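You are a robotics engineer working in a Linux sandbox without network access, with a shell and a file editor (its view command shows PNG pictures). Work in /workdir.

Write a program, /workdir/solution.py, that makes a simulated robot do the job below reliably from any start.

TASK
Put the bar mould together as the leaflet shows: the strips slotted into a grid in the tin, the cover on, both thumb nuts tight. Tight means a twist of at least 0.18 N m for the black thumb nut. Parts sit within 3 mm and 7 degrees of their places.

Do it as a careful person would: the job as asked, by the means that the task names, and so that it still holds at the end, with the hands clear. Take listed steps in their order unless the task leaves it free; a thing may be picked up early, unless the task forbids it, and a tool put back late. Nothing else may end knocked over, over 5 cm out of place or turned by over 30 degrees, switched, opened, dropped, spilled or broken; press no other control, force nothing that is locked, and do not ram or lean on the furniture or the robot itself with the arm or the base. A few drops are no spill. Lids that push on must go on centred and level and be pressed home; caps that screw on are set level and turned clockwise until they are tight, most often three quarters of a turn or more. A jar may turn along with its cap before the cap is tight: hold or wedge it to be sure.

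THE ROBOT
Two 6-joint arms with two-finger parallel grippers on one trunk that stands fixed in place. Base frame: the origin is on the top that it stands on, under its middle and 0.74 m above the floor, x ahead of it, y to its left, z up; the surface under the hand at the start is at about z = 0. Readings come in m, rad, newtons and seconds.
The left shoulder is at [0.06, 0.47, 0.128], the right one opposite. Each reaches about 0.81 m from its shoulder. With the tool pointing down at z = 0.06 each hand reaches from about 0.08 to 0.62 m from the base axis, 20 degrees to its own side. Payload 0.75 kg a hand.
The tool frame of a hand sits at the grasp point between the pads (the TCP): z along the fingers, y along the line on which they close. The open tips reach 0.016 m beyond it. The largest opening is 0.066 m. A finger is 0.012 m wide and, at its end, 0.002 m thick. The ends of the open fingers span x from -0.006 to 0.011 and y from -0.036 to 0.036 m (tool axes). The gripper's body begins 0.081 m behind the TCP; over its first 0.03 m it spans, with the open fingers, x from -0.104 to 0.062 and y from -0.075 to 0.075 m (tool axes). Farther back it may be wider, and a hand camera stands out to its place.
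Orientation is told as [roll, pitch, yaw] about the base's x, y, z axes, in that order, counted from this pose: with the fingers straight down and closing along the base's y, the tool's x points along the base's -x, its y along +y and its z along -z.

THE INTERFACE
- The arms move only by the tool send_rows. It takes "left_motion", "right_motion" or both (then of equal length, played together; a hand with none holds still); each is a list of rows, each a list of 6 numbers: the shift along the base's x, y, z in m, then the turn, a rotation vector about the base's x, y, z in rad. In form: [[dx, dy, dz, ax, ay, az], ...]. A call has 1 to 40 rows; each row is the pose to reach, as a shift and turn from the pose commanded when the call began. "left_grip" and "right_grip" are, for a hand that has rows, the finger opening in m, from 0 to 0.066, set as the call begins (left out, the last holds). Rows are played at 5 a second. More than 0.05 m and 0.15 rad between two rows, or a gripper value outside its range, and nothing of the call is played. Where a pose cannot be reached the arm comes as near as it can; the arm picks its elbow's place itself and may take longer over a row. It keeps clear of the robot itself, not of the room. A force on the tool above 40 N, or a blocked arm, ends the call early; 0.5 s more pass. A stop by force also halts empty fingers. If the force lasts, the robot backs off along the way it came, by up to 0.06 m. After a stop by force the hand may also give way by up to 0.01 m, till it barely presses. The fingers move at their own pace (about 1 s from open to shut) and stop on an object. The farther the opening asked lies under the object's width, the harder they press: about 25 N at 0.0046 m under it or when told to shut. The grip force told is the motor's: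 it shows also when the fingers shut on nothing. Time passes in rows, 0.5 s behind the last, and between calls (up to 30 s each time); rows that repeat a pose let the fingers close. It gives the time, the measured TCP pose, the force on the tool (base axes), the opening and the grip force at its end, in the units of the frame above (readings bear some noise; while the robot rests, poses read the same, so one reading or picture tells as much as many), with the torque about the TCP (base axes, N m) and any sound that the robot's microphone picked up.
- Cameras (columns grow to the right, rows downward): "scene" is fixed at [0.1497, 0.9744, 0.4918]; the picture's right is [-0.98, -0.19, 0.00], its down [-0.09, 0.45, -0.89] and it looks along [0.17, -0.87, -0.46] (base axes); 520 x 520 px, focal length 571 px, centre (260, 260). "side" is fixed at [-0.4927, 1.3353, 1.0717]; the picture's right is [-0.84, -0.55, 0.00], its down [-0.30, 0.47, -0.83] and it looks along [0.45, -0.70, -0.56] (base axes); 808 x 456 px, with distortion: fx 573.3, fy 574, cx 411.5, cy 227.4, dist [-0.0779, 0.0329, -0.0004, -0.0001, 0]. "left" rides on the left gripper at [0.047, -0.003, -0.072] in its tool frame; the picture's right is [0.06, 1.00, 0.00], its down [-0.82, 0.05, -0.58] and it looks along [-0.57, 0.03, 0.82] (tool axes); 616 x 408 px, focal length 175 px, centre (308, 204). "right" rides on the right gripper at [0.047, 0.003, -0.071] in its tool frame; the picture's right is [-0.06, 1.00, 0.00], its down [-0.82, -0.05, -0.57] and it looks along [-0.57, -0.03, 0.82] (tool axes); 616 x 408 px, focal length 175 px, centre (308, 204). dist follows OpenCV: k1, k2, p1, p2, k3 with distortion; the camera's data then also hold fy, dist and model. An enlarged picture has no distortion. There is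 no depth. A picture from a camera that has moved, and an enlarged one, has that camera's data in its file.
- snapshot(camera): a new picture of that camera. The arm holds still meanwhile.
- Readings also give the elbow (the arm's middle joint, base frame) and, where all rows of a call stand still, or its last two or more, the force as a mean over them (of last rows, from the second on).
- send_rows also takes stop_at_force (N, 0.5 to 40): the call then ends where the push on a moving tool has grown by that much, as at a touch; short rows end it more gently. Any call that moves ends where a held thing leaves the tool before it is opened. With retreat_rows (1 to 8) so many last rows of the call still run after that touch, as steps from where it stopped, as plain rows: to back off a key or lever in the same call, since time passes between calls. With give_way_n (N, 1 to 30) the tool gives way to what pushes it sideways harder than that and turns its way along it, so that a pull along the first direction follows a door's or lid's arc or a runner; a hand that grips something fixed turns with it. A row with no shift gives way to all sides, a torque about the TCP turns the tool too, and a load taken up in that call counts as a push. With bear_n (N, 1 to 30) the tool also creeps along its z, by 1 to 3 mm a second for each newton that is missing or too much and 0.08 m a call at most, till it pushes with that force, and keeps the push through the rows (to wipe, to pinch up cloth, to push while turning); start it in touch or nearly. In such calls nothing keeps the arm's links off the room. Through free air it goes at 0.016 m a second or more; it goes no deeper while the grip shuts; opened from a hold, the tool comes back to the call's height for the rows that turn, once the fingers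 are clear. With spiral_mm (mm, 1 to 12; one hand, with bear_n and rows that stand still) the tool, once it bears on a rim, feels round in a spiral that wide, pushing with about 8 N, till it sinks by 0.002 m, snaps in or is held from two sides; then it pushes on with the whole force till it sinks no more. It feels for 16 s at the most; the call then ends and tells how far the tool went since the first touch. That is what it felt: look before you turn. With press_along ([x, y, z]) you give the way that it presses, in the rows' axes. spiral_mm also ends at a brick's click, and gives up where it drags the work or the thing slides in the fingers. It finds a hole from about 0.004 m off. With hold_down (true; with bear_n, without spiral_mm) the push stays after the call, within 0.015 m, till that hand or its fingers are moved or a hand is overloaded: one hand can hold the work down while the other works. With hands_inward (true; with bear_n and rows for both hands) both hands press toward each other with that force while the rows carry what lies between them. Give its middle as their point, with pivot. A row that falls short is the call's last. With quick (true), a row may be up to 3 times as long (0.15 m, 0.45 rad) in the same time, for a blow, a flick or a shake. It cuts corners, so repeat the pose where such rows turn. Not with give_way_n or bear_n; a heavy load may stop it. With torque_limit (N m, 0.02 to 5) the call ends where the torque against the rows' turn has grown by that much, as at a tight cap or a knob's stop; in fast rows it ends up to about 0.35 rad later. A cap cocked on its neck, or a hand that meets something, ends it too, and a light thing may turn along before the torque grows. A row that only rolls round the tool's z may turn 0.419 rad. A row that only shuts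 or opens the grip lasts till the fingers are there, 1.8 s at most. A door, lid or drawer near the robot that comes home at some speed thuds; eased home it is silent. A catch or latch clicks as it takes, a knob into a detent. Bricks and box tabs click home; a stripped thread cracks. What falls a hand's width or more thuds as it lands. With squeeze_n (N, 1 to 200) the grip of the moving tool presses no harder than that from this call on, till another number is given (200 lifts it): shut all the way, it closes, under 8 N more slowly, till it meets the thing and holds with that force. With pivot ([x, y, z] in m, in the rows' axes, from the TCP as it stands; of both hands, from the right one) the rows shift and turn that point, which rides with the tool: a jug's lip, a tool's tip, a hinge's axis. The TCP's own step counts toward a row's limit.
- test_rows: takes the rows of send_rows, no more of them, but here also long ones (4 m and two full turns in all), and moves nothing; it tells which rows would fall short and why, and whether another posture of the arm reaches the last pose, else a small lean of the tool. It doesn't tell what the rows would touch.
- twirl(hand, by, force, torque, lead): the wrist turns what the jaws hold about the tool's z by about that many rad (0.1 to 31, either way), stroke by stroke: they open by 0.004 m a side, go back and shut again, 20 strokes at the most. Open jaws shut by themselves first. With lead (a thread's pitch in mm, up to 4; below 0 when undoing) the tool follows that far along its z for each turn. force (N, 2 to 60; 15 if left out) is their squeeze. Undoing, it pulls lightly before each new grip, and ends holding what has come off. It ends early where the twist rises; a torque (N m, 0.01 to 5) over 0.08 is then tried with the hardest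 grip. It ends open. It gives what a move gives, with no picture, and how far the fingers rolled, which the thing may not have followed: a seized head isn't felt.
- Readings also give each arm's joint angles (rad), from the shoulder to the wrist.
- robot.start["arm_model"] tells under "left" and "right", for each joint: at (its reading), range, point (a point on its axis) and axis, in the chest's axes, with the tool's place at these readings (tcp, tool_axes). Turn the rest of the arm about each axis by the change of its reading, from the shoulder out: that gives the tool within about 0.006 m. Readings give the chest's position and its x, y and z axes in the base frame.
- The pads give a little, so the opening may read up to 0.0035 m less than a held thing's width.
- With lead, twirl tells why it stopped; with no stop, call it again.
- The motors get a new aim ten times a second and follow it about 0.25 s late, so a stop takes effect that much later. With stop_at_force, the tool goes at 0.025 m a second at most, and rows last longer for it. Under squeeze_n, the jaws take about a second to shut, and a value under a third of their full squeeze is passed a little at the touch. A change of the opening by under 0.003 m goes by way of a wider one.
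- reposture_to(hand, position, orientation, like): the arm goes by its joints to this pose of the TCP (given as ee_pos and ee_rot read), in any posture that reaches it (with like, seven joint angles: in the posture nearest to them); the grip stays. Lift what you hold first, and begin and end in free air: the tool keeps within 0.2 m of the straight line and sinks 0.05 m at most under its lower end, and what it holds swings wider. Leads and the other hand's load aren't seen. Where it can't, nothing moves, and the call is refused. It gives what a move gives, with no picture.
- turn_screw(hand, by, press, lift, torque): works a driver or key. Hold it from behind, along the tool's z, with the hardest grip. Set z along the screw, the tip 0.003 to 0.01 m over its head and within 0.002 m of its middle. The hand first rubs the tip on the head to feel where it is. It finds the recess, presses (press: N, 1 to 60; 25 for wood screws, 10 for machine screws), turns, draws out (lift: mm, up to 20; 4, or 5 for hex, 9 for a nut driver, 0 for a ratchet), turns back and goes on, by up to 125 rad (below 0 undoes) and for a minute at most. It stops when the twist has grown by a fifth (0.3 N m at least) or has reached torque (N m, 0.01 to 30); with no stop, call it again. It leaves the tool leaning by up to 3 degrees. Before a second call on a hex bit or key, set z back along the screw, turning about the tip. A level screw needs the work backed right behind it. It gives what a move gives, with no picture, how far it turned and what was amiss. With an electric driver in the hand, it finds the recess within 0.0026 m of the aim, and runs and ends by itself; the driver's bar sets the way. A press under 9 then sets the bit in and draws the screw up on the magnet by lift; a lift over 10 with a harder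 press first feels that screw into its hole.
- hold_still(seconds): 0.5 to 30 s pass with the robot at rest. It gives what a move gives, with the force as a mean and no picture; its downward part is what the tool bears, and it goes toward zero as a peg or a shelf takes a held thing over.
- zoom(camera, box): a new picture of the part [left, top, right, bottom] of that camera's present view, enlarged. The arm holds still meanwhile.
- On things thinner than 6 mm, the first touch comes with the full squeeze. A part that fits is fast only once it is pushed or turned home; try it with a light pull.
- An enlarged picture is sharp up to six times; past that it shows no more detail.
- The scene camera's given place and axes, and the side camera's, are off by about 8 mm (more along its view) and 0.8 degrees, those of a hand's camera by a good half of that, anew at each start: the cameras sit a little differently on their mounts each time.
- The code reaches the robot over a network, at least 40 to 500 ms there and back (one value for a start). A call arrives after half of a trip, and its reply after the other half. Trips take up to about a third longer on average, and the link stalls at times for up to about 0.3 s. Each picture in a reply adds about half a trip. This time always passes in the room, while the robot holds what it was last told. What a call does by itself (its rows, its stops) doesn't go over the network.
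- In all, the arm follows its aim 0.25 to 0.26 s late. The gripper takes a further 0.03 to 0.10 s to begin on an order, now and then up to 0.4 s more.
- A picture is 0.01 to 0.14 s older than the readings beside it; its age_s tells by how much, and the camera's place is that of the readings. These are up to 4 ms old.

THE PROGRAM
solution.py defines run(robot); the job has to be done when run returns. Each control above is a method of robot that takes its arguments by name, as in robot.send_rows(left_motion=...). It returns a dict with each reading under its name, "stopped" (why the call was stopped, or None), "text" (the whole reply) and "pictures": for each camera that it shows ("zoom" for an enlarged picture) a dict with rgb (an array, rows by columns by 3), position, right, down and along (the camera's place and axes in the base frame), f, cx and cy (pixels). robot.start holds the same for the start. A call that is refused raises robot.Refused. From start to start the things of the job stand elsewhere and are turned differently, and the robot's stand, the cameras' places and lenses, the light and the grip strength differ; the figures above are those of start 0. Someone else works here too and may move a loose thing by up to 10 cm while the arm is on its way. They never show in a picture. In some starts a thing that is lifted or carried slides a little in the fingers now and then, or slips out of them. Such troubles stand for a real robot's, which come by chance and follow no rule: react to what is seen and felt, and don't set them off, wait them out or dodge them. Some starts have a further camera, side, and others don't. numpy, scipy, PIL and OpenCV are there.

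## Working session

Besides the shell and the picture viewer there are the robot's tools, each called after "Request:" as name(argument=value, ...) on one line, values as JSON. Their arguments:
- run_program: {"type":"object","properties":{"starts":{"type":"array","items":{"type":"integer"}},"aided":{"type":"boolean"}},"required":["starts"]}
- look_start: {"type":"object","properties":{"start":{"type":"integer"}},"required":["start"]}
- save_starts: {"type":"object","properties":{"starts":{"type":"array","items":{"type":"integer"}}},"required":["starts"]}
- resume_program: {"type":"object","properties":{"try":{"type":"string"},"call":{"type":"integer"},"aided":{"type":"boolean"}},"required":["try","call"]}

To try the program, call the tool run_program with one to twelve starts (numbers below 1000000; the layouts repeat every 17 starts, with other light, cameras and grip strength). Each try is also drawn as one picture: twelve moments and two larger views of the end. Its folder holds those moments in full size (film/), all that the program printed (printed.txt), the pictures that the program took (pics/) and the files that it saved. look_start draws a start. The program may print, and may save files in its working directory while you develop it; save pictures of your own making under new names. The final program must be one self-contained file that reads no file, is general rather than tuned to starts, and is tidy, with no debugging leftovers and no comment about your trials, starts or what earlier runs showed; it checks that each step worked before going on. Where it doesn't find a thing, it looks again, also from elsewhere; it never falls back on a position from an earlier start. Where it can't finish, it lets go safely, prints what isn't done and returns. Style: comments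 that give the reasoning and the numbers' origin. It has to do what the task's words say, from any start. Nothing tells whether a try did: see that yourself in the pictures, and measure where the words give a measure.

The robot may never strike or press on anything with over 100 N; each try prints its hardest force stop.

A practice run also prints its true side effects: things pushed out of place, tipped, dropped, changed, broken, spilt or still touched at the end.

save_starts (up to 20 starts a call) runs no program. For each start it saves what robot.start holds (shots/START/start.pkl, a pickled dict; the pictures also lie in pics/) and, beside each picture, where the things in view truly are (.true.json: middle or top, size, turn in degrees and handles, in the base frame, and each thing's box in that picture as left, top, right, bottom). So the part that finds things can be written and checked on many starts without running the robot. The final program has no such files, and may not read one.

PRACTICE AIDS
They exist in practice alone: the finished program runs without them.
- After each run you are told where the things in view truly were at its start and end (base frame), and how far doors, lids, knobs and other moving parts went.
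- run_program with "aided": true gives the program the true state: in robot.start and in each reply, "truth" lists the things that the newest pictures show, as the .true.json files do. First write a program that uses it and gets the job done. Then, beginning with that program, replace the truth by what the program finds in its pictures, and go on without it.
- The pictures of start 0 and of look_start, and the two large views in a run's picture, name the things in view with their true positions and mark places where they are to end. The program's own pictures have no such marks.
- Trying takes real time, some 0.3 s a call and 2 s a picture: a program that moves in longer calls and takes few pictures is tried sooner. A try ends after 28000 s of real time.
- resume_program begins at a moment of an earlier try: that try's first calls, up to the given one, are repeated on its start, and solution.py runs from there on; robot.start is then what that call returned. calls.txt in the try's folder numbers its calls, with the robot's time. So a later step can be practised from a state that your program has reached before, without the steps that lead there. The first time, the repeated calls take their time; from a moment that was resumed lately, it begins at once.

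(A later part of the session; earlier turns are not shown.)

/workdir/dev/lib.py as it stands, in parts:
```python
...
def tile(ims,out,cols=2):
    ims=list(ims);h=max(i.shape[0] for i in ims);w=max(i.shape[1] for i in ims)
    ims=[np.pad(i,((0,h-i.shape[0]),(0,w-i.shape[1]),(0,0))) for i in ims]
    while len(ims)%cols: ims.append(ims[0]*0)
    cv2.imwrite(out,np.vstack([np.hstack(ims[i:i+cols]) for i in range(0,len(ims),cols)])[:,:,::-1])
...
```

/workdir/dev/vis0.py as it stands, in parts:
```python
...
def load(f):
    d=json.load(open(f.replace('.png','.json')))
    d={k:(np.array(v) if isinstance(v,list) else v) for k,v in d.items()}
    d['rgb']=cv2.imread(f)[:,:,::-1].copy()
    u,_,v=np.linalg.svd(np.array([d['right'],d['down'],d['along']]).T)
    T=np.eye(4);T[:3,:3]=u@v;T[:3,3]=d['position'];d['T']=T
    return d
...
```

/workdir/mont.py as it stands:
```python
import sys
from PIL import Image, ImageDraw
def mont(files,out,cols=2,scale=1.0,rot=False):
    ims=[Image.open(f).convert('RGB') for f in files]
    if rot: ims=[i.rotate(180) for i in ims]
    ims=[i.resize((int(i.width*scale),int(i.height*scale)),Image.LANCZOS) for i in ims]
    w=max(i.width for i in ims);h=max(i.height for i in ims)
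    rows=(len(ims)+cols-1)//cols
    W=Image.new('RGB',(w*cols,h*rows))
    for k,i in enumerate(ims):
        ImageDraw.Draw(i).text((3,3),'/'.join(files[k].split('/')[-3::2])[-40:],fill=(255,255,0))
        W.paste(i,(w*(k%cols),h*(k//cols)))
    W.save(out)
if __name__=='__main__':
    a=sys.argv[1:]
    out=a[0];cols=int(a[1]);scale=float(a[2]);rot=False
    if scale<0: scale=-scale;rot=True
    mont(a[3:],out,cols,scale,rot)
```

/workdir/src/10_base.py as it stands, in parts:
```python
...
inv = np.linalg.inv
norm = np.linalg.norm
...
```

```bash
cd /workdir; cat src/35_shapes.py src/40_belief.py src/50_arm.py
```

```text
# ---------------------------------------------------------------- the shapes, as edges

SIGNS = (1, -1)


def finger_corners(opening, side):
    """A fingertip's outline as the hand's camera sees it (tool frame, fitted to pictures):
    a point up the outer edge, the tip's two corners, a point up the inner edge."""
    corners = np.array([[15.4, 14.2, -17.4], [8.75, -0.8, 16.6], [-2, 0, 16.6], [-16.3, 4, -23.4]])
    return (corners * MM + [0, opening / 2, 0]) * [1, side, 1]


def finger_edges(opening):
    edges = []
    for side in SIGNS:
        outer, front, back, inner = finger_corners(opening, side)
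        tip = back + [10.75 * MM, 0, 0]
        edges += [line(front, outer, (1, 0, 0.5), DARK, 1.5 * MM)[3:],
                  line(back, tip, (0, -side, 1), DARK, 1.2 * MM)[2:-1],
                  line(back, inner, (-1, -side, 0), DARK, 2 * MM)[2:]]
    return np.vstack(edges)


def tin_edges():
    """Origin in the middle of the rim, x from stud to stud. The round corners are left out."""
    (long, wide), (ear, tab) = TIN_HALF, EAR_HALF
    edges = []
    for a in SIGNS:
        edges += [line((7 * MM - long, a * wide, 0), (long - 7 * MM, a * wide, 0), (0, a, 0), METAL),
                  line((a * ear, 2 * MM - tab, 0), (a * ear, tab - 2 * MM, 0), (a, 0, 0), METAL)]
        for b in SIGNS:
            edges += [line((a * long, b * (tab + 4 * MM), 0), (a * long, b * (wide - 7 * MM), 0),
                           (a, 0, 0), METAL),
                      line((a * (long + 3 * MM), b * tab, 0), (a * (ear - 2 * MM), b * tab, 0),
                           (0, b, 0), METAL)]
    return np.vstack(edges)


def strip_edges(length):
    """Origin in the middle of the top face, x along it. Only a long strip's top has slots."""
    slots = np.arange(-2, 3) * PITCH if length == LONG else np.zeros(0)
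    starts = np.r_[-length / 2, slots + SLOT / 2] + CHAMFER
    ends = np.r_[slots - SLOT / 2, length / 2] - CHAMFER
    edges = []
    for start, end in zip(starts, ends):
        edges.append(line((start + MM, 0, 0), (end - MM, 0, 0), (0, 1, 0), BAR))
        edges += [line((x, -MM, 0), (x, MM, 0), (way, 0, 0), CREASE)
                  for x, way in ((start, -1), (end, 1))]
    return np.vstack(edges)
# ---------------------------------------------------------------- what is believed

class Belief:
    """One Kalman filter over the arms' errors and the things' poses.

    The readings are centimetres and degrees off, but off by a few constants (joint zeros, sag,
    the camera's mount). Every picture of a known shape tells about these and the shape at once.
    """

    def __init__(self):
        self.mean, self.spread, self.slots = np.zeros(0), np.zeros((0, 0)), {}

    def __getitem__(self, key):
        return self.mean[self.slots[key]]

    def renew(self, key, deviations):
        """Begin, or begin again, with these unknowns at 0 and tied to nothing else."""
        if key not in self.slots:
            self.slots[key] = len(self.mean) + np.arange(len(deviations))
            self.mean = np.pad(self.mean, (0, len(deviations)))
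            self.spread = np.pad(self.spread, (0, len(deviations)))
        self.fade(key, 0.0, deviations)

    def fade(self, key, keep, deviations):
        """Keep only a share of what is known of these unknowns, and add so much doubt."""
        slots = self.slots[key]
        self.mean[slots] *= keep
        self.spread[slots] *= keep
        self.spread[:, slots] *= keep
        self.spread[slots, slots] += np.square(deviations)

    def slope(self, pose_of, keys):
        """A pose that depends on these unknowns, and its twist for a change of each."""
        pose = pose_of()
        slope = np.zeros((6, len(self.mean)))
        for slot in np.concatenate([self.slots[key] for key in set(keys)]):
            self.mean[slot] += 1e-5
            change = inv(pose) @ pose_of()
            self.mean[slot] -= 1e-5
            slope[:, slot] = np.r_[change[:3, 3], change[2, 1], change[0, 2], change[1, 0]] / 1e-5
        return pose, slope

    def expect(self, pose_of, keys):
        pose, slope = self.slope(pose_of, keys)
        return pose, slope @ self.spread @ slope.T

    def absorb(self, pose_of, keys, fit):
        """Take in a fit of that pose; three rounds, as the first errors are not small."""
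        before = self.mean.copy()
        # No picture is trusted beyond FIT_FLOOR, however many points it has.
        soften = inv(fit.information @ np.diag(FIT_FLOOR ** 2) + np.eye(6))
        information, pull = soften @ fit.information, soften @ fit.pull
        for _ in range(3):
            pose, slope = self.slope(pose_of, keys)
            off = untwist(inv(pose) @ fit.pose) + slope @ (self.mean - before)
            shared = self.spread @ slope.T
            gain = shared @ inv(information @ slope @ shared + np.eye(6))
            self.mean = before + gain @ (pull + information @ off)
        self.spread = self.spread - gain @ information @ shared.T
        self.spread = (self.spread + self.spread.T) / 2


class Thing:
    """A rigid shape, standing free or riding on a carrier (another thing or a hand)."""

    def __init__(self, belief, name, edges):
        self.belief, self.name, self.edges = belief, name, edges
        self.carrier, self.base = None, None

    def put(self, pose, doubt, carrier=None):
        """Say anew where it is (base frame), and how sure that is along its own axes."""
        self.carrier = carrier
        self.base = inv(carrier.pose()) @ pose if carrier else pose
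        self.belief.renew(self, doubt)

    def local(self):
        return self.base @ twist(self.belief[self])

    def pose(self):
        return self.carrier.pose() @ self.local() if self.carrier else self.local()

    def keys(self):
        return [self] + (self.carrier.keys() if self.carrier else [])
# ---------------------------------------------------------------- the arms

class Chain:
    """The six moving joints of an arm, from the arm model of the start."""

    def __init__(self, start, side):
        model, chest = start["arm_model"][side], np.array(start["chest position"])
        self.moving = moving = np.ptp(model["range"], axis=1) > 0
        self.zero, self.range = np.array(model["at"])[moving], np.array(model["range"])[moving]
        self.points = np.array(model["point"])[moving] + chest
        axes = np.array(model["axis"])[moving]
        self.axes = axes / norm(axes, axis=1)[:, None]
        self.tool = frame(model["tcp"] + chest, nearest_rotation(np.transpose(model["tool_axes"])))

    def walk(self, angles):
        """The tool's pose, and a point on each joint's axis with its direction."""
        pose, points, axes = np.eye(4), [], []
        for point, axis, angle in zip(self.points, self.axes, angles - self.zero):
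            points.append(pose[:3, :3] @ point + pose[:3, 3])
            axes.append(pose[:3, :3] @ axis)
            turn = spin(axis * angle)
            pose = pose @ frame(point - turn @ point, turn)
        return pose @ self.tool, np.array(points), np.array(axes)

    def pose(self, angles):
        return self.walk(angles)[0]

    def angles(self, pose, near):
        """Newton's method from a nearby posture; None where the pose is out of reach."""
        for _ in range(40):
            reached, points, axes = self.walk(near)
            off = gap(reached, pose)
            if np.abs(off).max() < 1e-6:
                return near
            jacobian = np.c_[np.cross(axes, reached[:3, 3] - points), axes].T
            step = np.linalg.solve(jacobian.T @ jacobian + 1e-7 * np.eye(6), jacobian.T @ off)
            near = near + step / max(np.abs(step).max() / 0.3, 1)
        return None

    def levers(self, angles):
        """Gravity's lever at each joint, for the mass of the hand and for that of the elbow."""
        pose, points, axes = self.walk(angles)
        hand = np.cross(axes, carry(pose, [0, 0, -0.1]) - points)[:, 2]
        elbow = np.cross(axes[1], points[2] - points[1])[2]
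        return hand, elbow


# Before a joint moves, its command must lead it by its friction and by gravity's pull
# (rad, and rad for each metre of lever; both fitted to commands and readings).
PLAY = np.array([2.0, 9.5, 6.5, 2.6, 3.2, 2.4]) * 1e-3
DROOP = np.array([0, 35, 35, 0, 0, 0]) * 1e-3
FLIP = 2.5e-3                   # a smaller turning round is mostly the readings' noise
RUN_UP = np.array([12, 12, 15, 20, 20, 20]) * 1e-3      # well over a joint's jump of 9e-3
# What the constant errors leave unexplained, fading over 0.15 m or 1 rad of travel.
STRAY = np.r_[[0.4 * MM] * 3, [0.002] * 3]
WIDE_OPEN = 66 * MM
FINGERTIP = 16.5 * MM           # beyond the TCP
VIEW = [103, 0, 513, 272]       # the part of a hand's picture that the gripper leaves most free


def camera_pose(picture):
    axes = np.transpose([picture["right"], picture["down"], picture["along"]])
    return frame(picture["position"], nearest_rotation(axes))


class Arm:
    """Moves and sees in true poses, that is, with the believed errors taken out."""

    def __init__(self, robot, side, belief):
        self.robot, self.side, self.belief = robot, side, belief
        self.chain = Chain(robot.start, side)
        self.mount = inv(self.pose_read(robot.start)) @ camera_pose(robot.start["pictures"][side])
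        self.zeros, self.sag, self.skew, self.stray = ((side, n) for n in range(4))
        belief.renew(self.zeros, [0.04] * 6)
        belief.renew(self.sag, [0.08] * 5)
        belief.renew(self.skew, [4 * MM, 4 * MM, 9 * MM, 0.01, 0.01, 0.01])
        belief.renew(self.stray, STRAY)
        self.angles, self.slack, self.mounts = self.chain.zero, np.zeros(6), []
        self.take(robot.start)

    # ---- where it is

    def pose_read(self, reply):
        turn = Rotation.from_euler("xyz", reply[self.side + "_ee_rot"]).as_matrix()
        return frame(reply[self.side + "_ee_pos"], turn @ FINGERS_DOWN)

    def take(self, reply):
        """Read a reply. Joints and pose bear separate noise, so their mean is used."""
        self.reply, self.opening = reply, reply[self.side + "_width"]
        told = np.array(reply[self.side + "_joint angles"])[self.chain.moving]
        solved = self.chain.angles(self.pose_read(reply), told)
        before, self.angles = self.angles, told if solved is None else (told + solved) / 2
        way = gap(self.chain.pose(before), self.chain.pose(self.angles))
        keep = np.exp(-norm(way[:3]) / 0.15 - norm(way[3:]))
        self.belief.fade(self.stray, keep, STRAY * np.sqrt(1 - keep ** 2))
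        # Rows count from the command, which is taken to lead the joints as in free air.
        self.command = self.command_for(self.angles, self.slack)

    def errors(self, angles):
        hand, elbow = self.chain.levers(angles)
        sag = self.belief[self.sag]
        return self.belief[self.zeros] + np.r_[0, sag[:4], 0] * hand + np.eye(6)[1] * sag[4] * elbow

    def pose(self):
        return shifted(self.chain.pose(self.angles + self.errors(self.angles)),
                       self.belief[self.stray])

    def camera(self):
        return self.pose() @ self.mount @ twist(self.belief[self.skew])

    def keys(self):
        return [self.zeros, self.sag, self.stray]

    def posture(self, pose, near=None):
        """The joint readings at which the tool truly has this pose; None if out of reach."""
        near = self.angles if near is None else near
        true = self.chain.angles(shifted(pose, -self.belief[self.stray]), near + self.errors(near))
        if true is None:
            return None
        angles = wrapped(true - self.errors(true - self.errors(true)))
        low, high = self.chain.range.T
        return angles if np.all((angles > low + 0.03) & (angles < high - 0.03)) else None

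    # ---- moving

    def command_for(self, angles, slack):
        return self.chain.pose(angles + slack + DROOP * self.chain.levers(angles)[0])

    def send(self, rows, grip=None, **options):
        options[self.side + "_motion"] = np.asarray(rows, float).tolist()
        if grip is not None:
            options[self.side + "_grip"] = float(grip)
        self.take(self.robot.send_rows(**options))
        return self.reply["stopped"]

    def go(self, goal, step=25 * MM, grip=None, touching=False, **options):
        """In a straight line, by about step a row. A move that may end in touch keeps its push."""
        start, first, last = self.pose(), self.angles, self.posture(goal)
        if last is None:
            raise Trouble(f"the {self.side} arm does not reach {goal[:3, 3].round(3)}")
        way = goal[:3, 3] - start[:3, 3]
        turn = max(np.abs(last - first).max(), norm(gap(start, goal)[3:]))
        count = int(max(norm(way) / step, turn / 0.09)) + 1
        if count > 36:
            middle = self.chain.pose((first + last) / 2)
            self.go(frame(start[:3, 3] + way / 2, middle[:3, :3]), step, grip, touching, **options)
            return self.go(goal, step, None, touching, **options)
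        angles, commands = first, []
        for share in np.arange(1, count + 1) / count:
            # Turning as the joints would keeps the wrist within its range.
            between = first + share * (last - first)
            axes = self.chain.pose(between + self.errors(between))[:3, :3]
            after = self.posture(frame(start[:3, 3] + share * way, axes), angles)
            after = between if after is None else after
            self.slack = np.clip(self.slack + (after - angles) * PLAY / FLIP, -PLAY, PLAY)
            angles = after
            commands.append(self.command_for(angles, self.slack))
        stopped = self.send([gap(self.command, pose) for pose in commands + commands[-1:]],
                            grip, **options)
        if not stopped:
            # A joint that overshot rests within its play.
            self.slack = np.clip(self.slack + angles - self.angles, -PLAY, PLAY)
            self.command = commands[-1] if touching else self.command_for(self.angles, self.slack)
        return stopped

    def approach(self, goal, within):
        """Come down to goal until the tool is that near it sideways, yaw counted at 0.1 m.

        The joints stick and slip, so a small correction misses by as much as it mends. A run-up
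        in which every joint slides repeats to 0.6 mm, and its miss can be aimed off."""
        there = self.posture(goal)
        way = self.posture(raised(goal, 12 * MM)) - there
        back = there + np.where(way < 0, -1, 1) * np.maximum(np.abs(way), RUN_UP)
        run_up, aim = self.chain.pose(back + self.errors(back)), np.zeros(6)
        for attempt in range(9):
            target = raised(goal, 3 * MM * (attempt == 0))      # the first miss may be that large
            self.go(shifted(run_up, aim), step=8 * MM, touching=attempt > 0)
            self.go(shifted(target, aim), step=4 * MM, touching=True)
            off = gap(target, self.pose())
            if attempt and max(norm(off[:2]), abs(off[2]) / 2, 0.1 * norm(off[3:]) / 2,
                               0.1 * abs(off[5])) < within * (1 + attempt / 12):
                return
            aim -= off * max(0.8 - 0.2 * attempt, 0.4)

    def grip(self, opening, **options):
        command = self.command
        self.send(np.zeros((4, 6)), opening, **options)
        self.command = command

    # ---- seeing

    def look(self, *boxes, fingers=False):
        tiles = [self.robot.zoom(camera=self.side, box=list(box))["pictures"]["zoom"]
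                 for box in boxes or [VIEW]]
        # The picture's place is a third reading, once the mount that it assumes is averaged out.
        told = camera_pose(tiles[0])
        self.mounts.append(untwist(inv(self.chain.pose(self.angles) @ self.mount) @ told))
        tool = told @ inv(self.mount @ twist(np.mean(self.mounts, axis=0)))
        self.angles = self.angles + (self.chain.angles(tool, self.angles) - self.angles) / 3
        picture = Picture(tiles)
        if not fingers:
            self.hide_fingers(picture)
        return picture

    def hide_fingers(self, picture):
        into_camera = inv(self.mount @ twist(self.belief[self.skew]))
        for side in SIGNS:
            corners = picture.project(carry(into_camera, finger_corners(self.opening, side)))
            outer, front, back, inner = corners
            # The knuckle bulges out level with the point up the outer edge.
            far = 10 * picture.f
            picture.hide([outer + [side * far, 0], outer, front, back, back + 10 * (inner - back),
                          outer + [side * far, far]])

    def calibrate(self, picture):
        """The open fingers are a known shape at a known place, which shows how the camera sits."""
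        def pose_of():
            return inv(self.mount @ twist(self.belief[self.skew]))

        pose, spread = self.belief.expect(pose_of, [self.skew])
        fit = Fit(picture, finger_edges(WIDE_OPEN), pose, spread + np.diag(FIT_FLOOR ** 2) * 4)
        if fit.good.mean() > 0.6:
            self.belief.absorb(pose_of, [self.skew], fit)
        return fit.good.mean() > 0.6

    def see(self, picture, thing, edges=None, least=0.5):
        """Fit a thing; believe it if that share of its edges in view is found."""
        def pose_of():
            return inv(self.camera()) @ thing.pose()

        keys = self.keys() + [self.skew] + thing.keys()
        pose, spread = self.belief.expect(pose_of, keys)
        edges = thing.edges if edges is None else edges
        fit = Fit(picture, edges, pose, 2 * spread + np.diag(FIT_FLOOR ** 2) * 9)
        fit.taken = fit.good.sum() >= max(least * fit.shown.sum(), 8)
        if fit.taken:
            self.belief.absorb(pose_of, keys, fit)
        return fit
```

```bash
cd /workdir; cat src/70_job.py dev/wrap.py dev/aid.py dev/e7.py dev/lib.py build.sh
```

```text
# ---------------------------------------------------------------- the job

def doubt(x, y, z, roll, pitch, yaw):
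    """Standard deviations given in mm and degrees."""
    return np.r_[np.array([x, y, z]) * MM, np.array([roll, pitch, yaw]) * DEG]


def pinch(point, yaw=0.0, lean=0.0, across=3.5 * MM):
    """The hand pose that has the fingertips at this point; their middle is 3.5 mm off the axis."""
    return hand_pose(point, yaw, lean) @ frame([-across, 0, -FINGERTIP])


class Job:
    def __init__(self, robot):
        self.robot, self.belief = robot, Belief()
        self.arms = [Arm(robot, side, self.belief) for side in ("left", "right")]
        self.near, self.far = self.arms
        self.tin = Thing(self.belief, "tin", tin_edges())
        self.strips = [Thing(self.belief, f"strip {n + 1}", strip_edges(LONG if n < 3 else SHORT))
                       for n in range(8)]

    # ---- strips

    def put_strip(self, strip, seat, lean):
        arm, tin = self.near, self.tin
        # Midway between two slots, so that the fingers fit into a cell of the grid.
        grip = pinch([-PITCH / 2, 0, -12 * MM], 0, lean)
        arm.go(raised(strip.pose() @ grip, 80 * MM), grip=20 * MM)
        arm.go(raised(strip.pose() @ grip, 30 * MM))
        arm.see(arm.look(), strip)
        arm.go(raised(strip.pose() @ grip, 16 * MM), step=8 * MM)
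        arm.go(strip.pose() @ grip, step=5 * MM)
        arm.see(arm.look(), strip)
        arm.grip(0)
        # The pads draw the strip into their plane; within it the strip stays as it stood.
        off = untwist(grip @ inv(arm.pose()) @ strip.pose()) * [1, 0, 1, 0, 1, 0]
        strip.put(arm.pose() @ inv(grip) @ twist(off), doubt(0.7, 0.4, 0.5, 0.4, 0.4, 0.5), arm)
        arm.go(raised(arm.pose(), 25 * MM), step=8 * MM)
        arm.go(raised(arm.pose(), 45 * MM))
        self.belief.fade(strip, 1, doubt(1, 0.2, 1, 0.1, 1, 0.2))
        arm.see(arm.look(), strip)

        def goal(height):
            return raised(tin.pose() @ seat, height) @ inv(strip.local())

        arm.go(goal(70 * MM))
        arm.go(goal(48 * MM))
        picture = arm.look()
        arm.see(picture, tin)
        self.belief.fade(strip, 1, doubt(1, 0.2, 1, 0.1, 1, 0.2))
        arm.see(picture, strip)
        arm.approach(goal(STRIP_HIGH + 3 * MM), 0.8 * MM)
        for height in (22 * MM, 10 * MM, -2 * MM):
            arm.go(goal(height), step=3 * MM, touching=True)
        picture = arm.look()
        arm.see(picture, tin)
        self.belief.fade(strip, 1, doubt(1, 0.2, 1, 0.1, 1, 0.2))
        arm.see(picture, strip)
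        arm.grip(12 * MM)
        strip.put(tin.pose() @ seat, doubt(1, 1, 2, 1, 1, 0.5), tin)
        arm.go(raised(arm.pose(), 30 * MM), step=8 * MM)
        arm.go(raised(arm.pose(), 50 * MM))
        picture = arm.look()
        arm.see(picture, tin)
        arm.see(picture, strip)

    def put_strips(self):
        for n, strip in enumerate(self.strips):
            if n < 3:
                self.put_strip(strip, upright([0, (1 - n) * PITCH, SEATED]), 20 * DEG)
            else:
                self.put_strip(strip, upright([(n - 5) * PITCH, 0, SEATED], -np.pi / 2), 0)
import pickle,time,traceback,os
np.set_printoptions(precision=2,suppress=True,linewidth=200)
LOG=[];OUT=open('trace.txt','w');OVER=[]
def say(*a): print('#%d'%(len(LOG)-1),*a,file=OUT,flush=True)
class Rec:
    def __init__(s,robot): s.r=robot; s.start=robot.start; s.Refused=robot.Refused; s.truth={}; s.keep('start',{},robot.start)
    def keep(s,name,kw,r):
        d={k:v for k,v in r.items() if k!='pictures'}
        d['pictures']={c:{k:v for k,v in p.items() if k!='rgb'} for c,p in r.get('pictures',{}).items()}
        LOG.append((name,kw,d))
        if r.get('truth'): s.truth=r['truth']
        if r.get('stopped'): say('STOPPED',name,r['stopped'])
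        odd=[l for l in r.get('text','').split('\n') if not l.startswith(('clock','left_','right_','chest','left joints','right joints','taken','1.5','stopped')) and 'times; it has' not in l and l.strip()]
        if odd and name!='start': say('TEXT',name,' | '.join(odd)[:600])
    def __getattr__(s,name):
        def f(**kw):
            r=getattr(s.r,name)(**kw); s.keep(name,kw,r); return r
        return f
def _draw(picture,E,T,good):
    if not hasattr(picture,'marks'): picture.marks=[];picture.call=len(LOG)-1;OVER.append(picture)
    picture.marks.append((picture.project(carry(T,E[:,:3])),good))
def _flush(keep=0):
    while len(OVER)>keep:
        p=OVER.pop(0);im=np.clip(p.rgb,0,255).astype(np.uint8)
        for px,good in p.marks:
            for u,g in zip(px,good):
                if abs(u).max()<4000: cv2.circle(im,tuple(int(x) for x in u*16),12,(0,255,0) if g else (255,0,0),-1,cv2.LINE_AA,4)
        cv2.imwrite('ov%04d.jpg'%p.call,im[:,:,::-1],[1,92])
_see=Arm.see
def _see2(s,picture,thing,edges=None,*a,**k):
    f=_see(s,picture,thing,edges,*a,**k);E=thing.edges if edges is None else edges
    cr=E[:,9]==CREASE
    say('see',s.side[0],thing.name,'OK' if f.taken else 'NO','%d/%d'%(f.good.sum(),f.shown.sum()),'cr %d/%d'%(f.good[cr].sum(),f.shown[cr].sum()) if cr.any() else '','tw',f.twist*1000,'st',s.belief[thing]*1000)
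    _draw(picture,E,f.pose,f.good);_flush(1);return f
Arm.see=_see2
_go=Arm.go
def _go2(s,goal,*a,**k):
    r=_go(s,goal,*a,**k);say('go',s.side[0],goal[:3,3]*1000,'off',gap(goal,s.pose())*1000,'F',s.reply[s.side+'_force'],'w',s.opening);return r
Arm.go=_go2
_grip=Arm.grip
def _grip2(s,o,*a,**k):
    r=_grip(s,o,*a,**k);say('grip',s.side[0],o,'w',s.opening,s.reply[s.side+'_finger_force']);return r
Arm.grip=_grip2
def tr(robot,name):
    for t in robot.truth:
        if name in t['name']: say('   truth',t['name'],t['centre'],t['yaw'],t['tilt'],t['foot_top_z'])
_run=globals().get('run')
def run(robot):
    robot=Rec(robot);t0=time.time()
    try: (globals().get('experiment') or _run)(robot)
    except Exception:
        say(traceback.format_exc());print(traceback.format_exc()[-700:])
    finally:
        _flush();pickle.dump(LOG,open('log.pkl','wb'));print('calls',len(LOG),'real %.0f'%(time.time()-t0))
class _P(pickle.Pickler):
    def persistent_id(s,o):
        if isinstance(o,Rec): return 'robot'
        if isinstance(o,type) and globals().get(o.__name__) is o and o.__name__ in('Job','Arm','Belief','Thing','Chain','Strip','Cover','Nut','Part'): return o.__name__
def checkpoint(job,name):
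    _P(open('ck_%s.pkl'%name,'wb')).dump((job,len(LOG)-1));say('CHECKPOINT',name,'clock',job.near.reply['clock'],job.far.reply['clock'])
def restore(robot,path):
    class U(pickle.Unpickler):
        def persistent_load(s,i): return robot if i=='robot' else globals()[i]
    return U(open(path,'rb')).load()[0]
def aided_setup(robot):
    job=Job(robot);A,R,B,tin=job.near,job.far,job.belief,job.tin
    st=sorted([t for t in robot.start['truth'] if 'slotted' in t['name']],key=lambda t:t['centre'][0])
    x0=min(t['centre'][0] for t in st if 'long' in t['name']);y0=st[0]['centre'][1]
    C=np.array([x0+.126,y0-.265,0])
    if R.pose()[1,3]>-.3: R.go(hand_pose([.33,-.3,.25]))
    tin.put(upright(C+[0,0,RIM],np.pi/2),[.003,.003,.0005,.001,.001,.01])
    A.go(hand_pose(C+[0,0,.2]),grip=WIDE_OPEN)
    p=A.look(fingers=True);say('cal',A.calibrate(p),B[A.skew]*1000);A.hide_fingers(p);A.see(p,tin)
    for yaw,lean,off in((0,0,(-.01,0,.13)),(90,20,(0,0,.14)),(-60,15,(0,0,.16))):
        A.go(hand_pose(C+off,yaw*DEG,lean*DEG));A.see(A.look(),tin)
    for i,s in enumerate(job.strips): s.put(upright([x0+i*RACK_PITCH,y0,RACK_TOP],np.pi/2),[.003,.003,.0005,.02,.003,.01])
    A.go(hand_pose([C[0]-.03,y0,.2]));p=A.look()
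    for s in job.strips: A.see(p,s)
    return job
def closeup(A,point,size,log=None):
    c=carry(inv(A.camera()),point);u=c[:2]/c[2]*175.4+[308,204];w=np.clip(size/c[2]*175.4,103,400)
    box=np.round(np.r_[u-[w/2,w/3.02],u+[w/2,w/3.02]]);box[[0,2]]-=min(box[0],0)+max(box[2]-616,0);box[[1,3]]-=min(box[1],0)+max(box[3]-408,0)
    p=A.look([int(b) for b in box],fingers=True)
    if log is not None: log.append((len(LOG)-1,p.rgb.astype(np.uint8),p.f,p.centre,A.camera(),point))
    return p
def experiment(robot):
    job=aided_setup(robot);A,R,tin=job.near,job.far,job.tin;shots=[]
    job.put_strips();tr(robot,'slotted');checkpoint(job,'strips')
    for sg in(1,-1):
        P=carry(tin.pose(),[sg*STUD,0,0])
        for yaw,lean,off in((0,0,(.02,0,.08)),(0,-20,(.0,0,.07)),(sg*60,0,(0,0,.09))):
            A.go(hand_pose(P+off,yaw*DEG,lean*DEG));A.see(A.look(),tin);closeup(A,P+[0,0,.008],.05,shots);shots[-1]+=(tin.pose(),)
    A.go(hand_pose([.3,.3,.25]))
    T=robot.start['truth']
    cv=[t for t in T if 'cover' in t['name']][0];c=np.array(cv['centre']);yaw=(cv['yaw']+90)%180-90
    R.go(hand_pose([c[0],c[1],.22],(yaw+90)*DEG));R.calibrate(R.look(fingers=True));R.look();tr(robot,'cover')
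    pickle.dump(shots,open('shots.pkl','wb'))
    for k in range(4):
        cv=([t for t in robot.truth if 'cover' in t['name']]+[cv])[0];c=np.array(cv['centre']);yaw=(cv['yaw']+90)%180-90
        R.go(hand_pose([c[0],c[1],[.15,.09,.08,.08][k]],(yaw+[90,90,90,0][k])*DEG,[0,0,-25,0][k]*DEG));R.look();closeup(R,c,.1,shots);tr(robot,'cover')
    pickle.dump(shots,open('shots.pkl','wb'))
"""dev: load src/*.py into one namespace"""
import glob,sys,os,pickle,json
_root=os.path.dirname(os.path.dirname(os.path.abspath(__file__)))
for _f in sorted(glob.glob(_root+'/src/*.py')):
    exec(compile(open(_f).read(),_f,'exec'),globals())
np.set_printoptions(precision=4,suppress=True,linewidth=170)
def loadpic(f):
    d=json.load(open(f.replace('.png','.json')))
    d={k:(np.array(v) if isinstance(v,list) else v) for k,v in d.items()}
    d['rgb']=cv2.imread(f)[:,:,::-1].copy();d['file']=f
    return d
def loadrun(d):
    """log entries with rgb put back"""
    L=pickle.load(open(d+'/log.pkl','rb'))
    files=sorted(f for f in glob.glob(d+'/pics/*.png') if not f.split('/')[-1].startswith('000_'))
    for c,p in L[0][2]['pictures'].items(): p['rgb']=cv2.imread(d+'/pics/000_%s.png'%c)[:,:,::-1].copy()
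    k=0
    for n,kw,r in L[1:]:
        for c,p in r.get('pictures',{}).items():
            p['rgb']=cv2.imread(files[k])[:,:,::-1].copy();p['file']=files[k];k+=1
    return L
def overlay(picture,items,sc=1,gamma=1.0):
    """items: (edges, pose in camera, good or None)"""
    im=(np.clip(picture.rgb/255,0,1)**gamma*255).astype(np.uint8)
    if sc!=1: im=cv2.resize(im,None,fx=sc,fy=sc,interpolation=cv2.INTER_CUBIC if sc>1 else cv2.INTER_AREA)
    for E,T,good in items:
        px=picture.project(carry(T,E[:,:3]))
        for i,u in enumerate(px):
            if abs(u).max()<4000:
                c=(255,255,0) if good is None else (0,255,0) if good[i] else (255,0,0)
                cv2.circle(im,tuple(int(x) for x in((u+.5)*sc-.5)*16),16,c,-1,cv2.LINE_AA,4)
    return im
def tile(ims,out,cols=2):
    ims=list(ims);h=max(i.shape[0] for i in ims);w=max(i.shape[1] for i in ims)
    ims=[np.pad(i,((0,h-i.shape[0]),(0,w-i.shape[1]),(0,0))) for i in ims]
    while len(ims)%cols: ims.append(ims[0]*0)
    cv2.imwrite(out,np.vstack([np.hstack(ims[i:i+cols]) for i in range(0,len(ims),cols)])[:,:,::-1])
class Replay:
    """serves logged pictures"""
    def __init__(s,L): s.start=L[0][2];s.L=L;s.queue=[]
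    def zoom(s,**kw): return s.queue.pop(0)
    snapshot=zoom
def truth_pose(t):
    return upright(t['centre'],t['yaw']*DEG)
#!/bin/bash
# ./build.sh            final program;   ./build.sh dev/x.py ...   with the logging wrapper and extras
cd /workdir
python3 - "$@" <<'P'
import sys,glob
files=sorted(glob.glob('src/*.py'))
if len(sys.argv)>1: files+=['dev/wrap.py']+[a for a in sys.argv[1:] if a!='wrap']
s='\n\n\n'.join(open(f).read().strip('\n') for f in files)+'\n'
compile(s,'solution.py','exec');open('solution.py','w').write(s);print(len(s.splitlines()),'lines')
P
```

```bash
cd /workdir; head -50 runs/011_start10/trace.txt | cut -c1-220; ls runs/011_start10 | head -30
```

```text
#1 go l [317. 235. 200.] off [-1.1  -1.47 -2.06  4.71  9.31 -2.95] F [-6.5, 6.1, -3.2] w 0.0662
#2 cal True [-0.72 -7.37  3.9   9.31  4.1  -7.12]
#2 see l tin OK 221/221  tw [ -6.85  -1.53   0.52 -25.12  12.74  11.02] st [-0.23  0.76 -0.02 -0.05 -0.    1.6 ]
#3 go l [307. 235. 130.] off [ 0.87 -0.14  0.53 -0.88  0.12  1.36] F [0.6, -0.9, 3.7] w 0.0662
#4 see l tin OK 193/197  tw [-0.2  -0.56 -0.29  0.48 -0.1   1.47] st [-0.17  1.13 -0.13 -0.25  0.01  2.53]
#5 go l [317. 235. 140.] off [ 0.35  0.02 -1.83 -2.98 -4.88 -2.86] F [7.4, -5.9, 0.3] w 0.0662
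#6 see l tin OK 152/152  tw [ 0.19 -1.27  1.06  0.27  7.71  0.44] st [ 1.54  2.84 -0.1  -0.3  -0.03  2.66]
#7 go l [317. 235. 160.] off [-0.77 -0.22 -2.36 -1.59 -3.88  9.84] F [-6.3, 7.0, -3.6] w 0.0662
#8 see l tin OK 204/204  tw [-0.68  0.07  0.17 -5.52  2.23 -0.67] st [ 2.01  3.46 -0.11 -0.35 -0.08  2.46]
#9 go l [287. 500. 200.] off [ 0.04 -1.95  0.95  3.01  1.1  -6.81] F [6.5, 0.3, 3.7] w 0.0662
#10 see l strip 1 OK 53/56 cr 9/12 tw [2.4  5.58 1.45 0.67 0.54 1.68] st [ 1.71  4.75  0.3  -0.    0.21  0.9 ]
#10 see l strip 2 OK 55/56 cr 11/12 tw [ 1.83  4.93  0.45 -1.18 -1.02  0.97] st [ 1.38  3.96  0.18  0.   -0.2   0.64]
#10 see l strip 3 OK 54/56 cr 10/12 tw [ 1.4   4.31  0.02 -0.35  0.6   1.61] st [ 1.14  3.54  0.02 -0.    0.18  1.07]
#10 see l strip 4 OK 42/42 cr 2/2 tw [ 1.05  3.94  0.42 -1.71 -0.25  1.9 ] st [ 0.87  3.29  0.11  0.   -0.02  1.32]
#10 see l strip 5 OK 42/42 cr 2/2 tw [ 0.48  3.45 -0.6   1.99  0.4   1.78] st [ 0.36  3.09 -0.16 -0.    0.07  1.41]
#10 see l strip 6 OK 42/42 cr 2/2 tw [ 0.5   3.02 -1.01  3.47  0.52  0.75] st [ 0.38  2.9  -0.22 -0.    0.07  0.64]
#10 see l strip 7 OK 42/42 cr 2/2 tw [ 0.14  3.68  0.4  -1.45  0.07  2.15] st [ 0.1   3.14  0.04 -0.    0.08  1.67]
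#10 see l strip 8 OK 42/42 cr 2/2 tw [-0.17  3.67  0.1  -0.4   0.28  2.08] st [-0.17  3.22 -0.02 -0.    0.12  1.69]
#11 go l [190.04 493.79 116.59] off [-0.73  2.56  0.66  5.39 -4.37  0.18] F [4.1, 1.9, 2.5] w 0.0197
#12 TEXT send_rows left hand out of reach, approached as far as the arm can: row 3 (row 3: the arm would meet the robot's body; short by 0.016 m and 0.0 rad)
#12 go l [190.04 493.79  66.59] off [-0.07  0.17 15.69 -5.49  0.41  3.05] F [0.3, 0.7, 3.5] w 0.0197
#13 see l strip 1 OK 41/43 cr 7/9 tw [ 1.58  2.55 -0.33  8.24  4.94  1.76] st [ 2.2   2.72  0.31  0.1   1.61 -3.71]
#14 TEXT send_rows left hand out of reach, approached as far as the arm can: row 1 (row 1: the arm would meet the robot's body; short by 0.008 m and 0.0 rad)
#14 go l [188.26 495.14  52.63] off [ 1.7  -1.62 29.75 -2.48 -7.63  1.49] F [0.4, 1.0, 4.3] w 0.0197
#15 TEXT send_rows left hand out of reach, approached as far as the arm can: row 1 (row 1: the arm would meet the robot's body; short by 0.004 m and 0.0 rad)
#15 go l [188.26 495.14  36.63] off [ 2.31 -1.09 44.87 -0.57 -9.03  3.09] F [-0.2, 1.2, 5.4] w 0.0197
#16 see l strip 1 OK 41/43 cr 7/9 tw [ 0.44 -0.13 -0.07 -0.07 -0.63  0.56] st [ 2.32  2.75  0.26  0.08  1.47 -3.85]
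#17 grip l 0 w 0.0 23.2
#18 go l [190.08 493.07 106.19] off [-0.89  0.77 -0.18 -0.89 -5.01 -3.2 ] F [1.9, 0.1, -5.4] w 0.0
#19 go l [189.19 493.84 151.01] off [-0.88 -0.38  0.23  7.33  6.41  5.5 ] F [0.6, -0.3, -5.4] w 0.0
#20 see l strip 1 OK 16/28 cr 4/7 tw [ 2.94 -0.39 -0.27 -0.35  1.06 -2.5 ] st [ 2.85 -0.32 -0.26  0.   -0.3  -1.87]
#21 go l [281.65 221.9  156.69] off [-1.22  0.08  0.53  5.78  4.53  0.97] F [-5.1, 3.5, -1.9] w 0.0
#22 go l [281.65 221.9  134.69] off [ 1.13 -1.21  2.22 -8.81 -7.59 -0.71] F [1.6, -0.9, 4.9] w 0.0
#23 see l tin OK 117/119  tw [-0.37 -0.04  0.14  0.32 -0.25  1.78] st [-1.21  3.07 -0.43 -0.49  0.36 -3.7 ]
#23 see l strip 1 NO 4/28 cr 3/7 tw [  0.76   0.07  -1.82   0.07 -17.59   0.52] st [ 2.85 -0.32 -0.26  0.   -0.24 -1.88]
#24 go l [279.42 220.33 131.3 ] off [ 0.77 -0.94  0.06 -6.59 -2.85  1.68] F [1.7, -0.4, 4.9] w 0.0
#25 go l [281.57 221.78 122.73] off [ 1.01 -0.88 -1.26  1.36 -1.69  0.16] F [2.1, -2.2, 3.7] w 0.0
#26 go l [278.61 221.04 132.31] off [ 0.19 -0.7  -1.26  1.51 -4.12  1.83] F [0.3, -2.3, -5.4] w 0.0
#27 go l [280.76 222.48 120.74] off [ 1.55 -1.53 -0.4  -1.23 -2.08 -0.56] F [-0.8, -0.3, 3.8] w 0.0
#28 go l [278.16 221.53 131.95] off [ 0.33 -0.95 -0.74 -4.4  -2.38  4.83] F [0.7, -0.1, -6.0] w 0.0
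#29 go l [280.31 222.98 120.37] off [ 1.39 -1.57 -0.87  1.45 -3.48 -0.47] F [1.1, -1.0, 4.5] w 0.0
#30 go l [281.57 221.78 108.73] off [ 1.71 -1.11 -0.39  1.79 -2.27  0.67] F [1.9, -0.1, 4.1] w 0.0
#31 go l [281.57 221.78  96.73] off [ 0.99 -0.17 -0.44 -0.28 -1.65  2.17] F [0.4, -0.3, 4.9] w 0.0
#32 go l [281.57 221.78  84.73] off [ 1.76 -0.73 -0.23 -0.73 -1.92  2.17] F [0.8, -1.1, 5.3] w 0.0
#33 see l tin OK 90/91  tw [ 0.47 -0.26 -0.2  -0.73  0.06  0.8 ] st [-1.12  3.03 -0.46 -0.61  0.2  -3.87]
#33 see l strip 1 NO 4/29 cr 2/6 tw [-3.05 -0.43 -0.29 -0.02 32.52  8.68] st [ 2.84 -0.33 -0.27  0.   -0.21 -2.  ]
#34 grip l 0.012 w 0.0119 0.0
#35 go l [282.58 220.18 114.67] off [ 0.87 -1.   -0.66 -0.94  0.97  0.44] F [-0.9, 0.3, -4.6] w 0.0119
#36 go l [283.45 219.18 164.01] off [ 0.68  0.16  0.6  -3.35 -7.44  3.39] F [-0.2, -1.7, -6.2] w 0.0119
#37 see l tin OK 126/126  tw [-0.41  0.24  0.29 -1.38  0.57  0.6 ] st [-1.1   3.1  -0.45 -0.69  0.09 -3.87]
calls.txt
ck_strips.pkl
film
film.png
log.pkl
ov0002.jpg
ov0004.jpg
ov0006.jpg
ov0008.jpg
ov0010.jpg
ov0013.jpg
ov0016.jpg
ov0020.jpg
ov0023.jpg
ov0033.jpg
ov0037.jpg
ov0040.jpg
ov0043.jpg
ov0047.jpg
ov0050.jpg
ov0058.jpg
ov0062.jpg
ov0065.jpg
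ov0068.jpg
ov0072.jpg
ov0075.jpg
ov0083.jpg
ov0087.jpg
ov0090.jpg
ov0093.jpg
```

```bash
cd /workdir
cat > tmp/s1.py <<'E'
import sys; sys.path.insert(0,'dev')
from lib import *
S=pickle.load(open('runs/011_start2/shots.pkl','rb'))
print([ (s[0],s[1].shape,round(s[2])) for s in S])
tile([cv2.resize(s[1],(616,408)) for s in S[:6]],'tmp/a.png',3)
tile([cv2.resize(s[1],(616,408)) for s in S[6:]],'tmp/b.png',2)
E
python3 tmp/s1.py
```

```text
[(251, (408, 616, 3), 1037), (254, (408, 616, 3), 1049), (257, (408, 616, 3), 1049), (260, (408, 616, 3), 1049), (263, (408, 616, 3), 1049), (266, (408, 616, 3), 1049), (273, (408, 616, 3), 1049), (276, (408, 616, 3), 893), (279, (408, 616, 3), 716), (282, (408, 616, 3), 858)]
```

View /workdir/tmp/a.png

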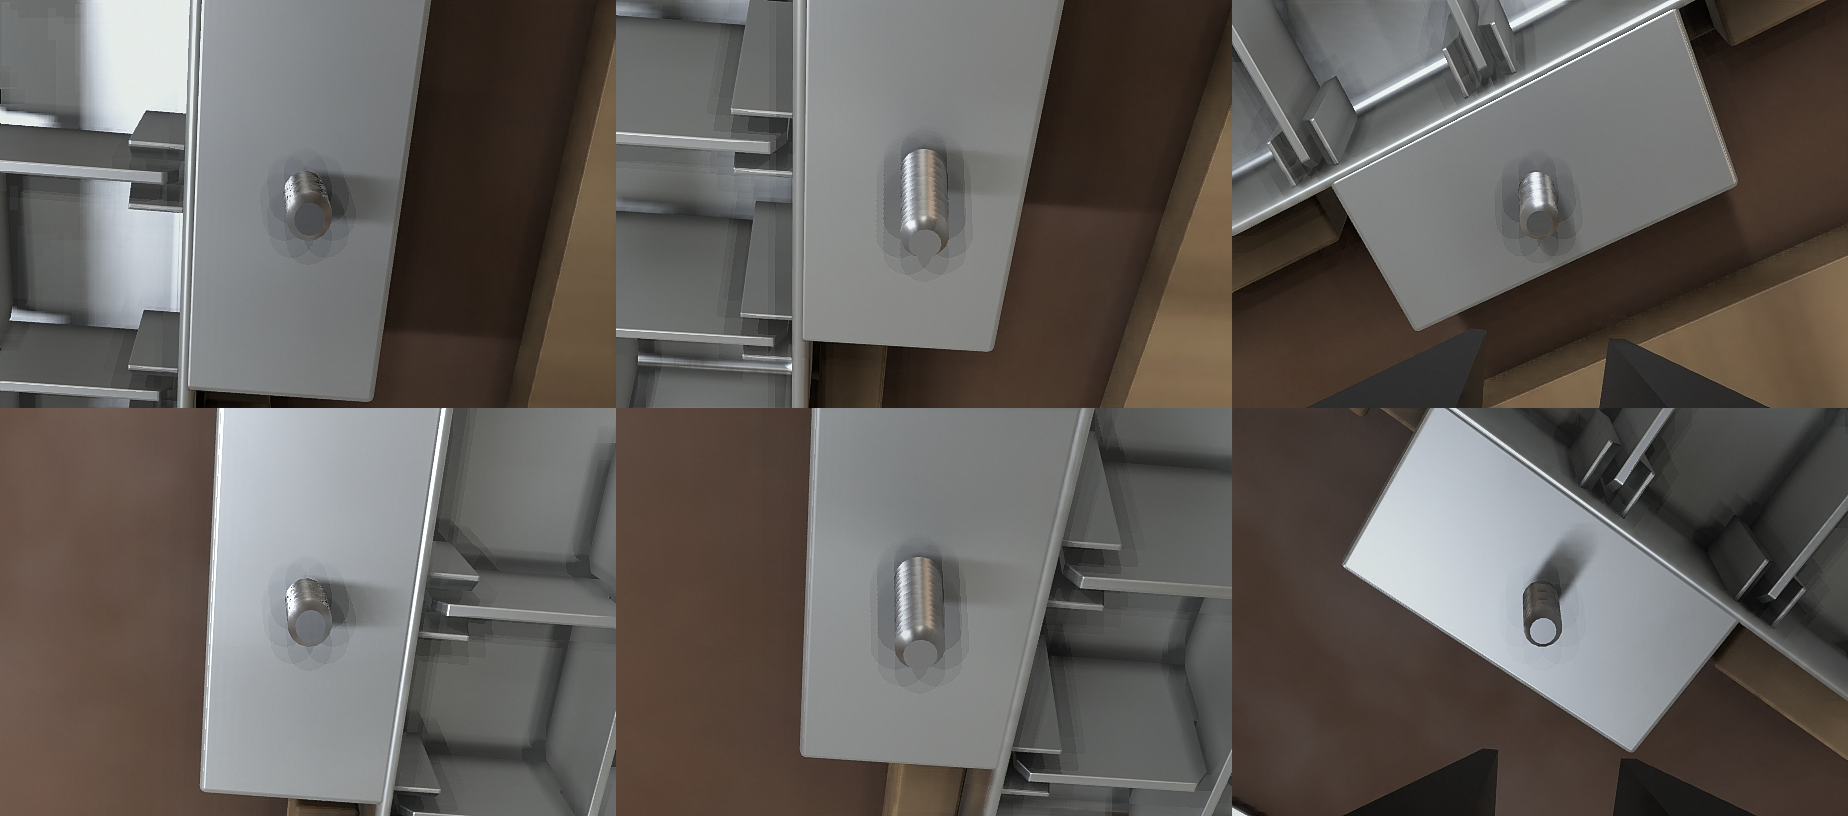

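View /workdir/tmp/b.png

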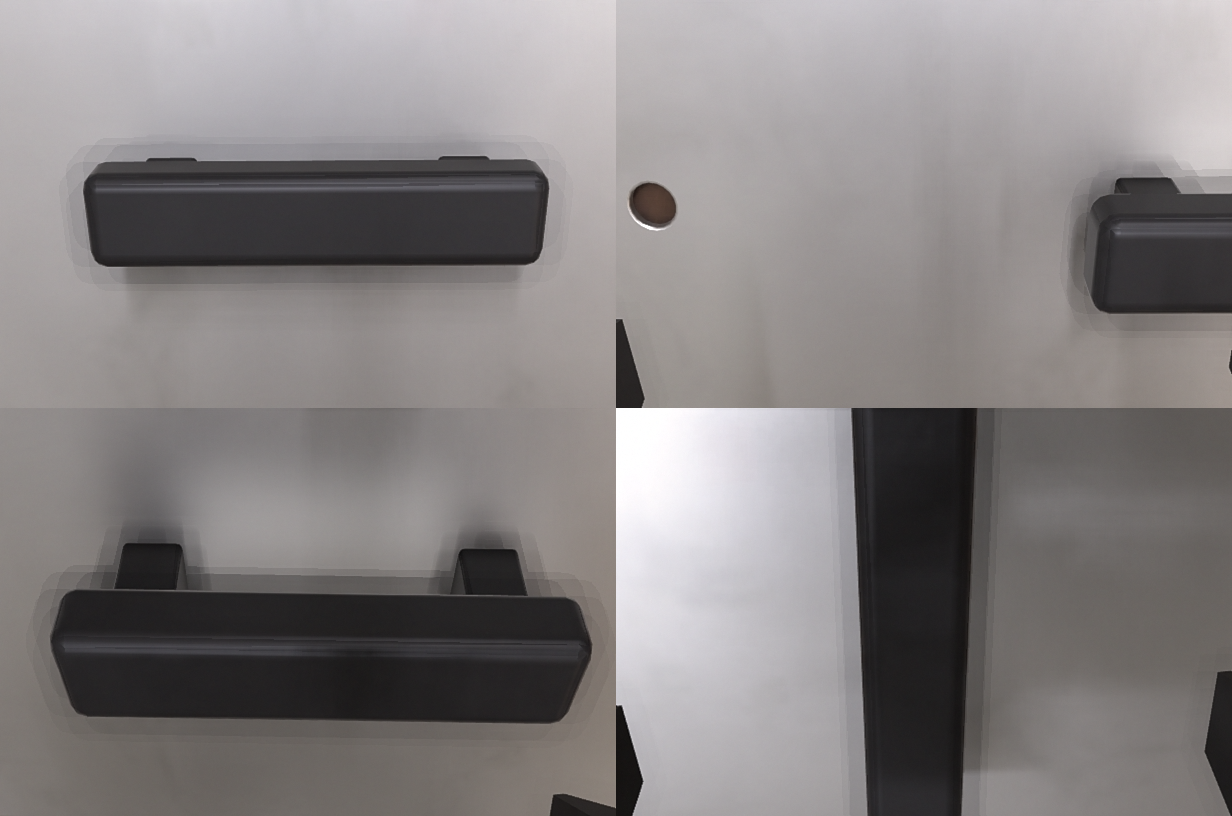

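```bash
cd /workdir; cat > tmp/s2.py <<'E'
import sys; sys.path.insert(0,'dev')
from lib import *
S=pickle.load(open('runs/011_start2/shots.pkl','rb'))
# stud tip centre pixel by eye (in 616x408)
tips=[(309,220),(925-616,244),(1540-1232,223),(310,627-408),(921-616,653-408),(1543-1232,631-408)]
for g in (0,3):
    A=[];b=[]
    for s,u in zip(S[g:g+3],tips[g:g+3]):
        call,rgb,f,c,cam,P,tin=s
        T=inv(tin)@cam;d=T[:3,:3]@np.r_[(np.array(u)-c)/f,1];d/=norm(d);M=np.eye(3)-np.outer(d,d);A.append(M);b.append(M@T[:3,3])
    x=np.linalg.lstsq(np.vstack(A),np.concatenate(b),rcond=None)[0];print(x*1000,(np.vstack(A)@x-np.concatenate(b))*1000)
L=pickle.load(open('runs/011_start2/log.pkl','rb'))
for t in L[0][2]['truth']:
    if 'slotted' not in t['name']: print({k:v for k,v in t.items() if k not in('box',)})
E
python3 tmp/s2.py; grep -A0 truth runs/011_start2/trace.txt | tail -8; ls runs/011_start2/pics | tail -24
```

```text
[114.2662   0.2124  16.7365] [ 0.0174  0.1    -0.0201  0.0441 -0.043   0.0338 -0.0615 -0.0569 -0.0138]
[-113.8549    0.0049   16.5019] [-0.0061  0.1019 -0.0224 -0.0061 -0.0081  0.0049  0.0122 -0.0938  0.0175]
{'name': 'bar mould cover', 'centre': [0.308, -0.135, 0.016], 'size': [0.256, 0.136, 0.032], 'yaw': -1.0, 'tilt': 0, 'foot_top_z': [0.0, 0.032]}
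{'name': 'black thumb nut', 'centre': [0.251, 0.202, 0.008], 'size': [0.027, 0.026, 0.016], 'yaw': -87.0, 'tilt': 0, 'foot_top_z': [0.0, 0.016]}
{'name': 'black thumb nut', 'centre': [0.191, 0.079, 0.008], 'size': [0.027, 0.026, 0.016], 'yaw': 57.0, 'tilt': 0, 'foot_top_z': [0.0, 0.016]}
{'name': 'thin guide pillar', 'centre': [0.437, -0.37, 0.054], 'size': [0.014, 0.014, 0.099], 'yaw': -90.0, 'tilt': 0, 'foot_top_z': [0.004, 0.103]}
{'name': 'dark punch', 'centre': [0.367, -0.37, 0.032], 'size': [0.016, 0.016, 0.056], 'yaw': -90.0, 'tilt': 0, 'foot_top_z': [0.004, 0.06]}
{'name': 'thick guide pillar', 'centre': [0.437, -0.31, 0.054], 'size': [0.018, 0.018, 0.099], 'yaw': -90.0, 'tilt': 0, 'foot_top_z': [0.004, 0.103]}
{'name': 'brass stop pin', 'centre': [0.302, -0.37, 0.019], 'size': [0.013, 0.013, 0.03], 'yaw': -90.0, 'tilt': 0, 'foot_top_z': [0.004, 0.034]}
{'name': 'dark punch', 'centre': [0.367, -0.31, 0.032], 'size': [0.016, 0.016, 0.056], 'yaw': -90.0, 'tilt': 0, 'foot_top_z': [0.004, 0.06]}
--
#273    truth bar mould cover [0.308, -0.135, 0.016] -1.0 0 [0.0, 0.032]
--
#276    truth bar mould cover [0.243, -0.129, 0.016] 0.0 0 [0.0, 0.032]
--
#279    truth bar mould cover [0.243, -0.129, 0.016] 0.0 0 [0.0, 0.032]
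--
#282    truth bar mould cover [0.243, -0.129, 0.016] 0.0 0 [0.0, 0.032]
306_zoom.json
306_zoom.png
307_zoom.json
307_zoom.png
310_zoom.json
310_zoom.png
311_zoom.json
311_zoom.png
314_zoom.json
314_zoom.png
315_zoom.json
315_zoom.png
317_zoom.json
317_zoom.png
318_zoom.json
318_zoom.png
320_zoom.json
320_zoom.png
321_zoom.json
321_zoom.png
323_zoom.json
323_zoom.png
324_zoom.json
324_zoom.png
```

```bash
cd /workdir; P=runs/011_start2/pics; python3 mont.py tmp/a.png 2 1 $P/311_zoom.png $P/314_zoom.png $P/317_zoom.png $P/323_zoom.png
```

```text
(no output)
```

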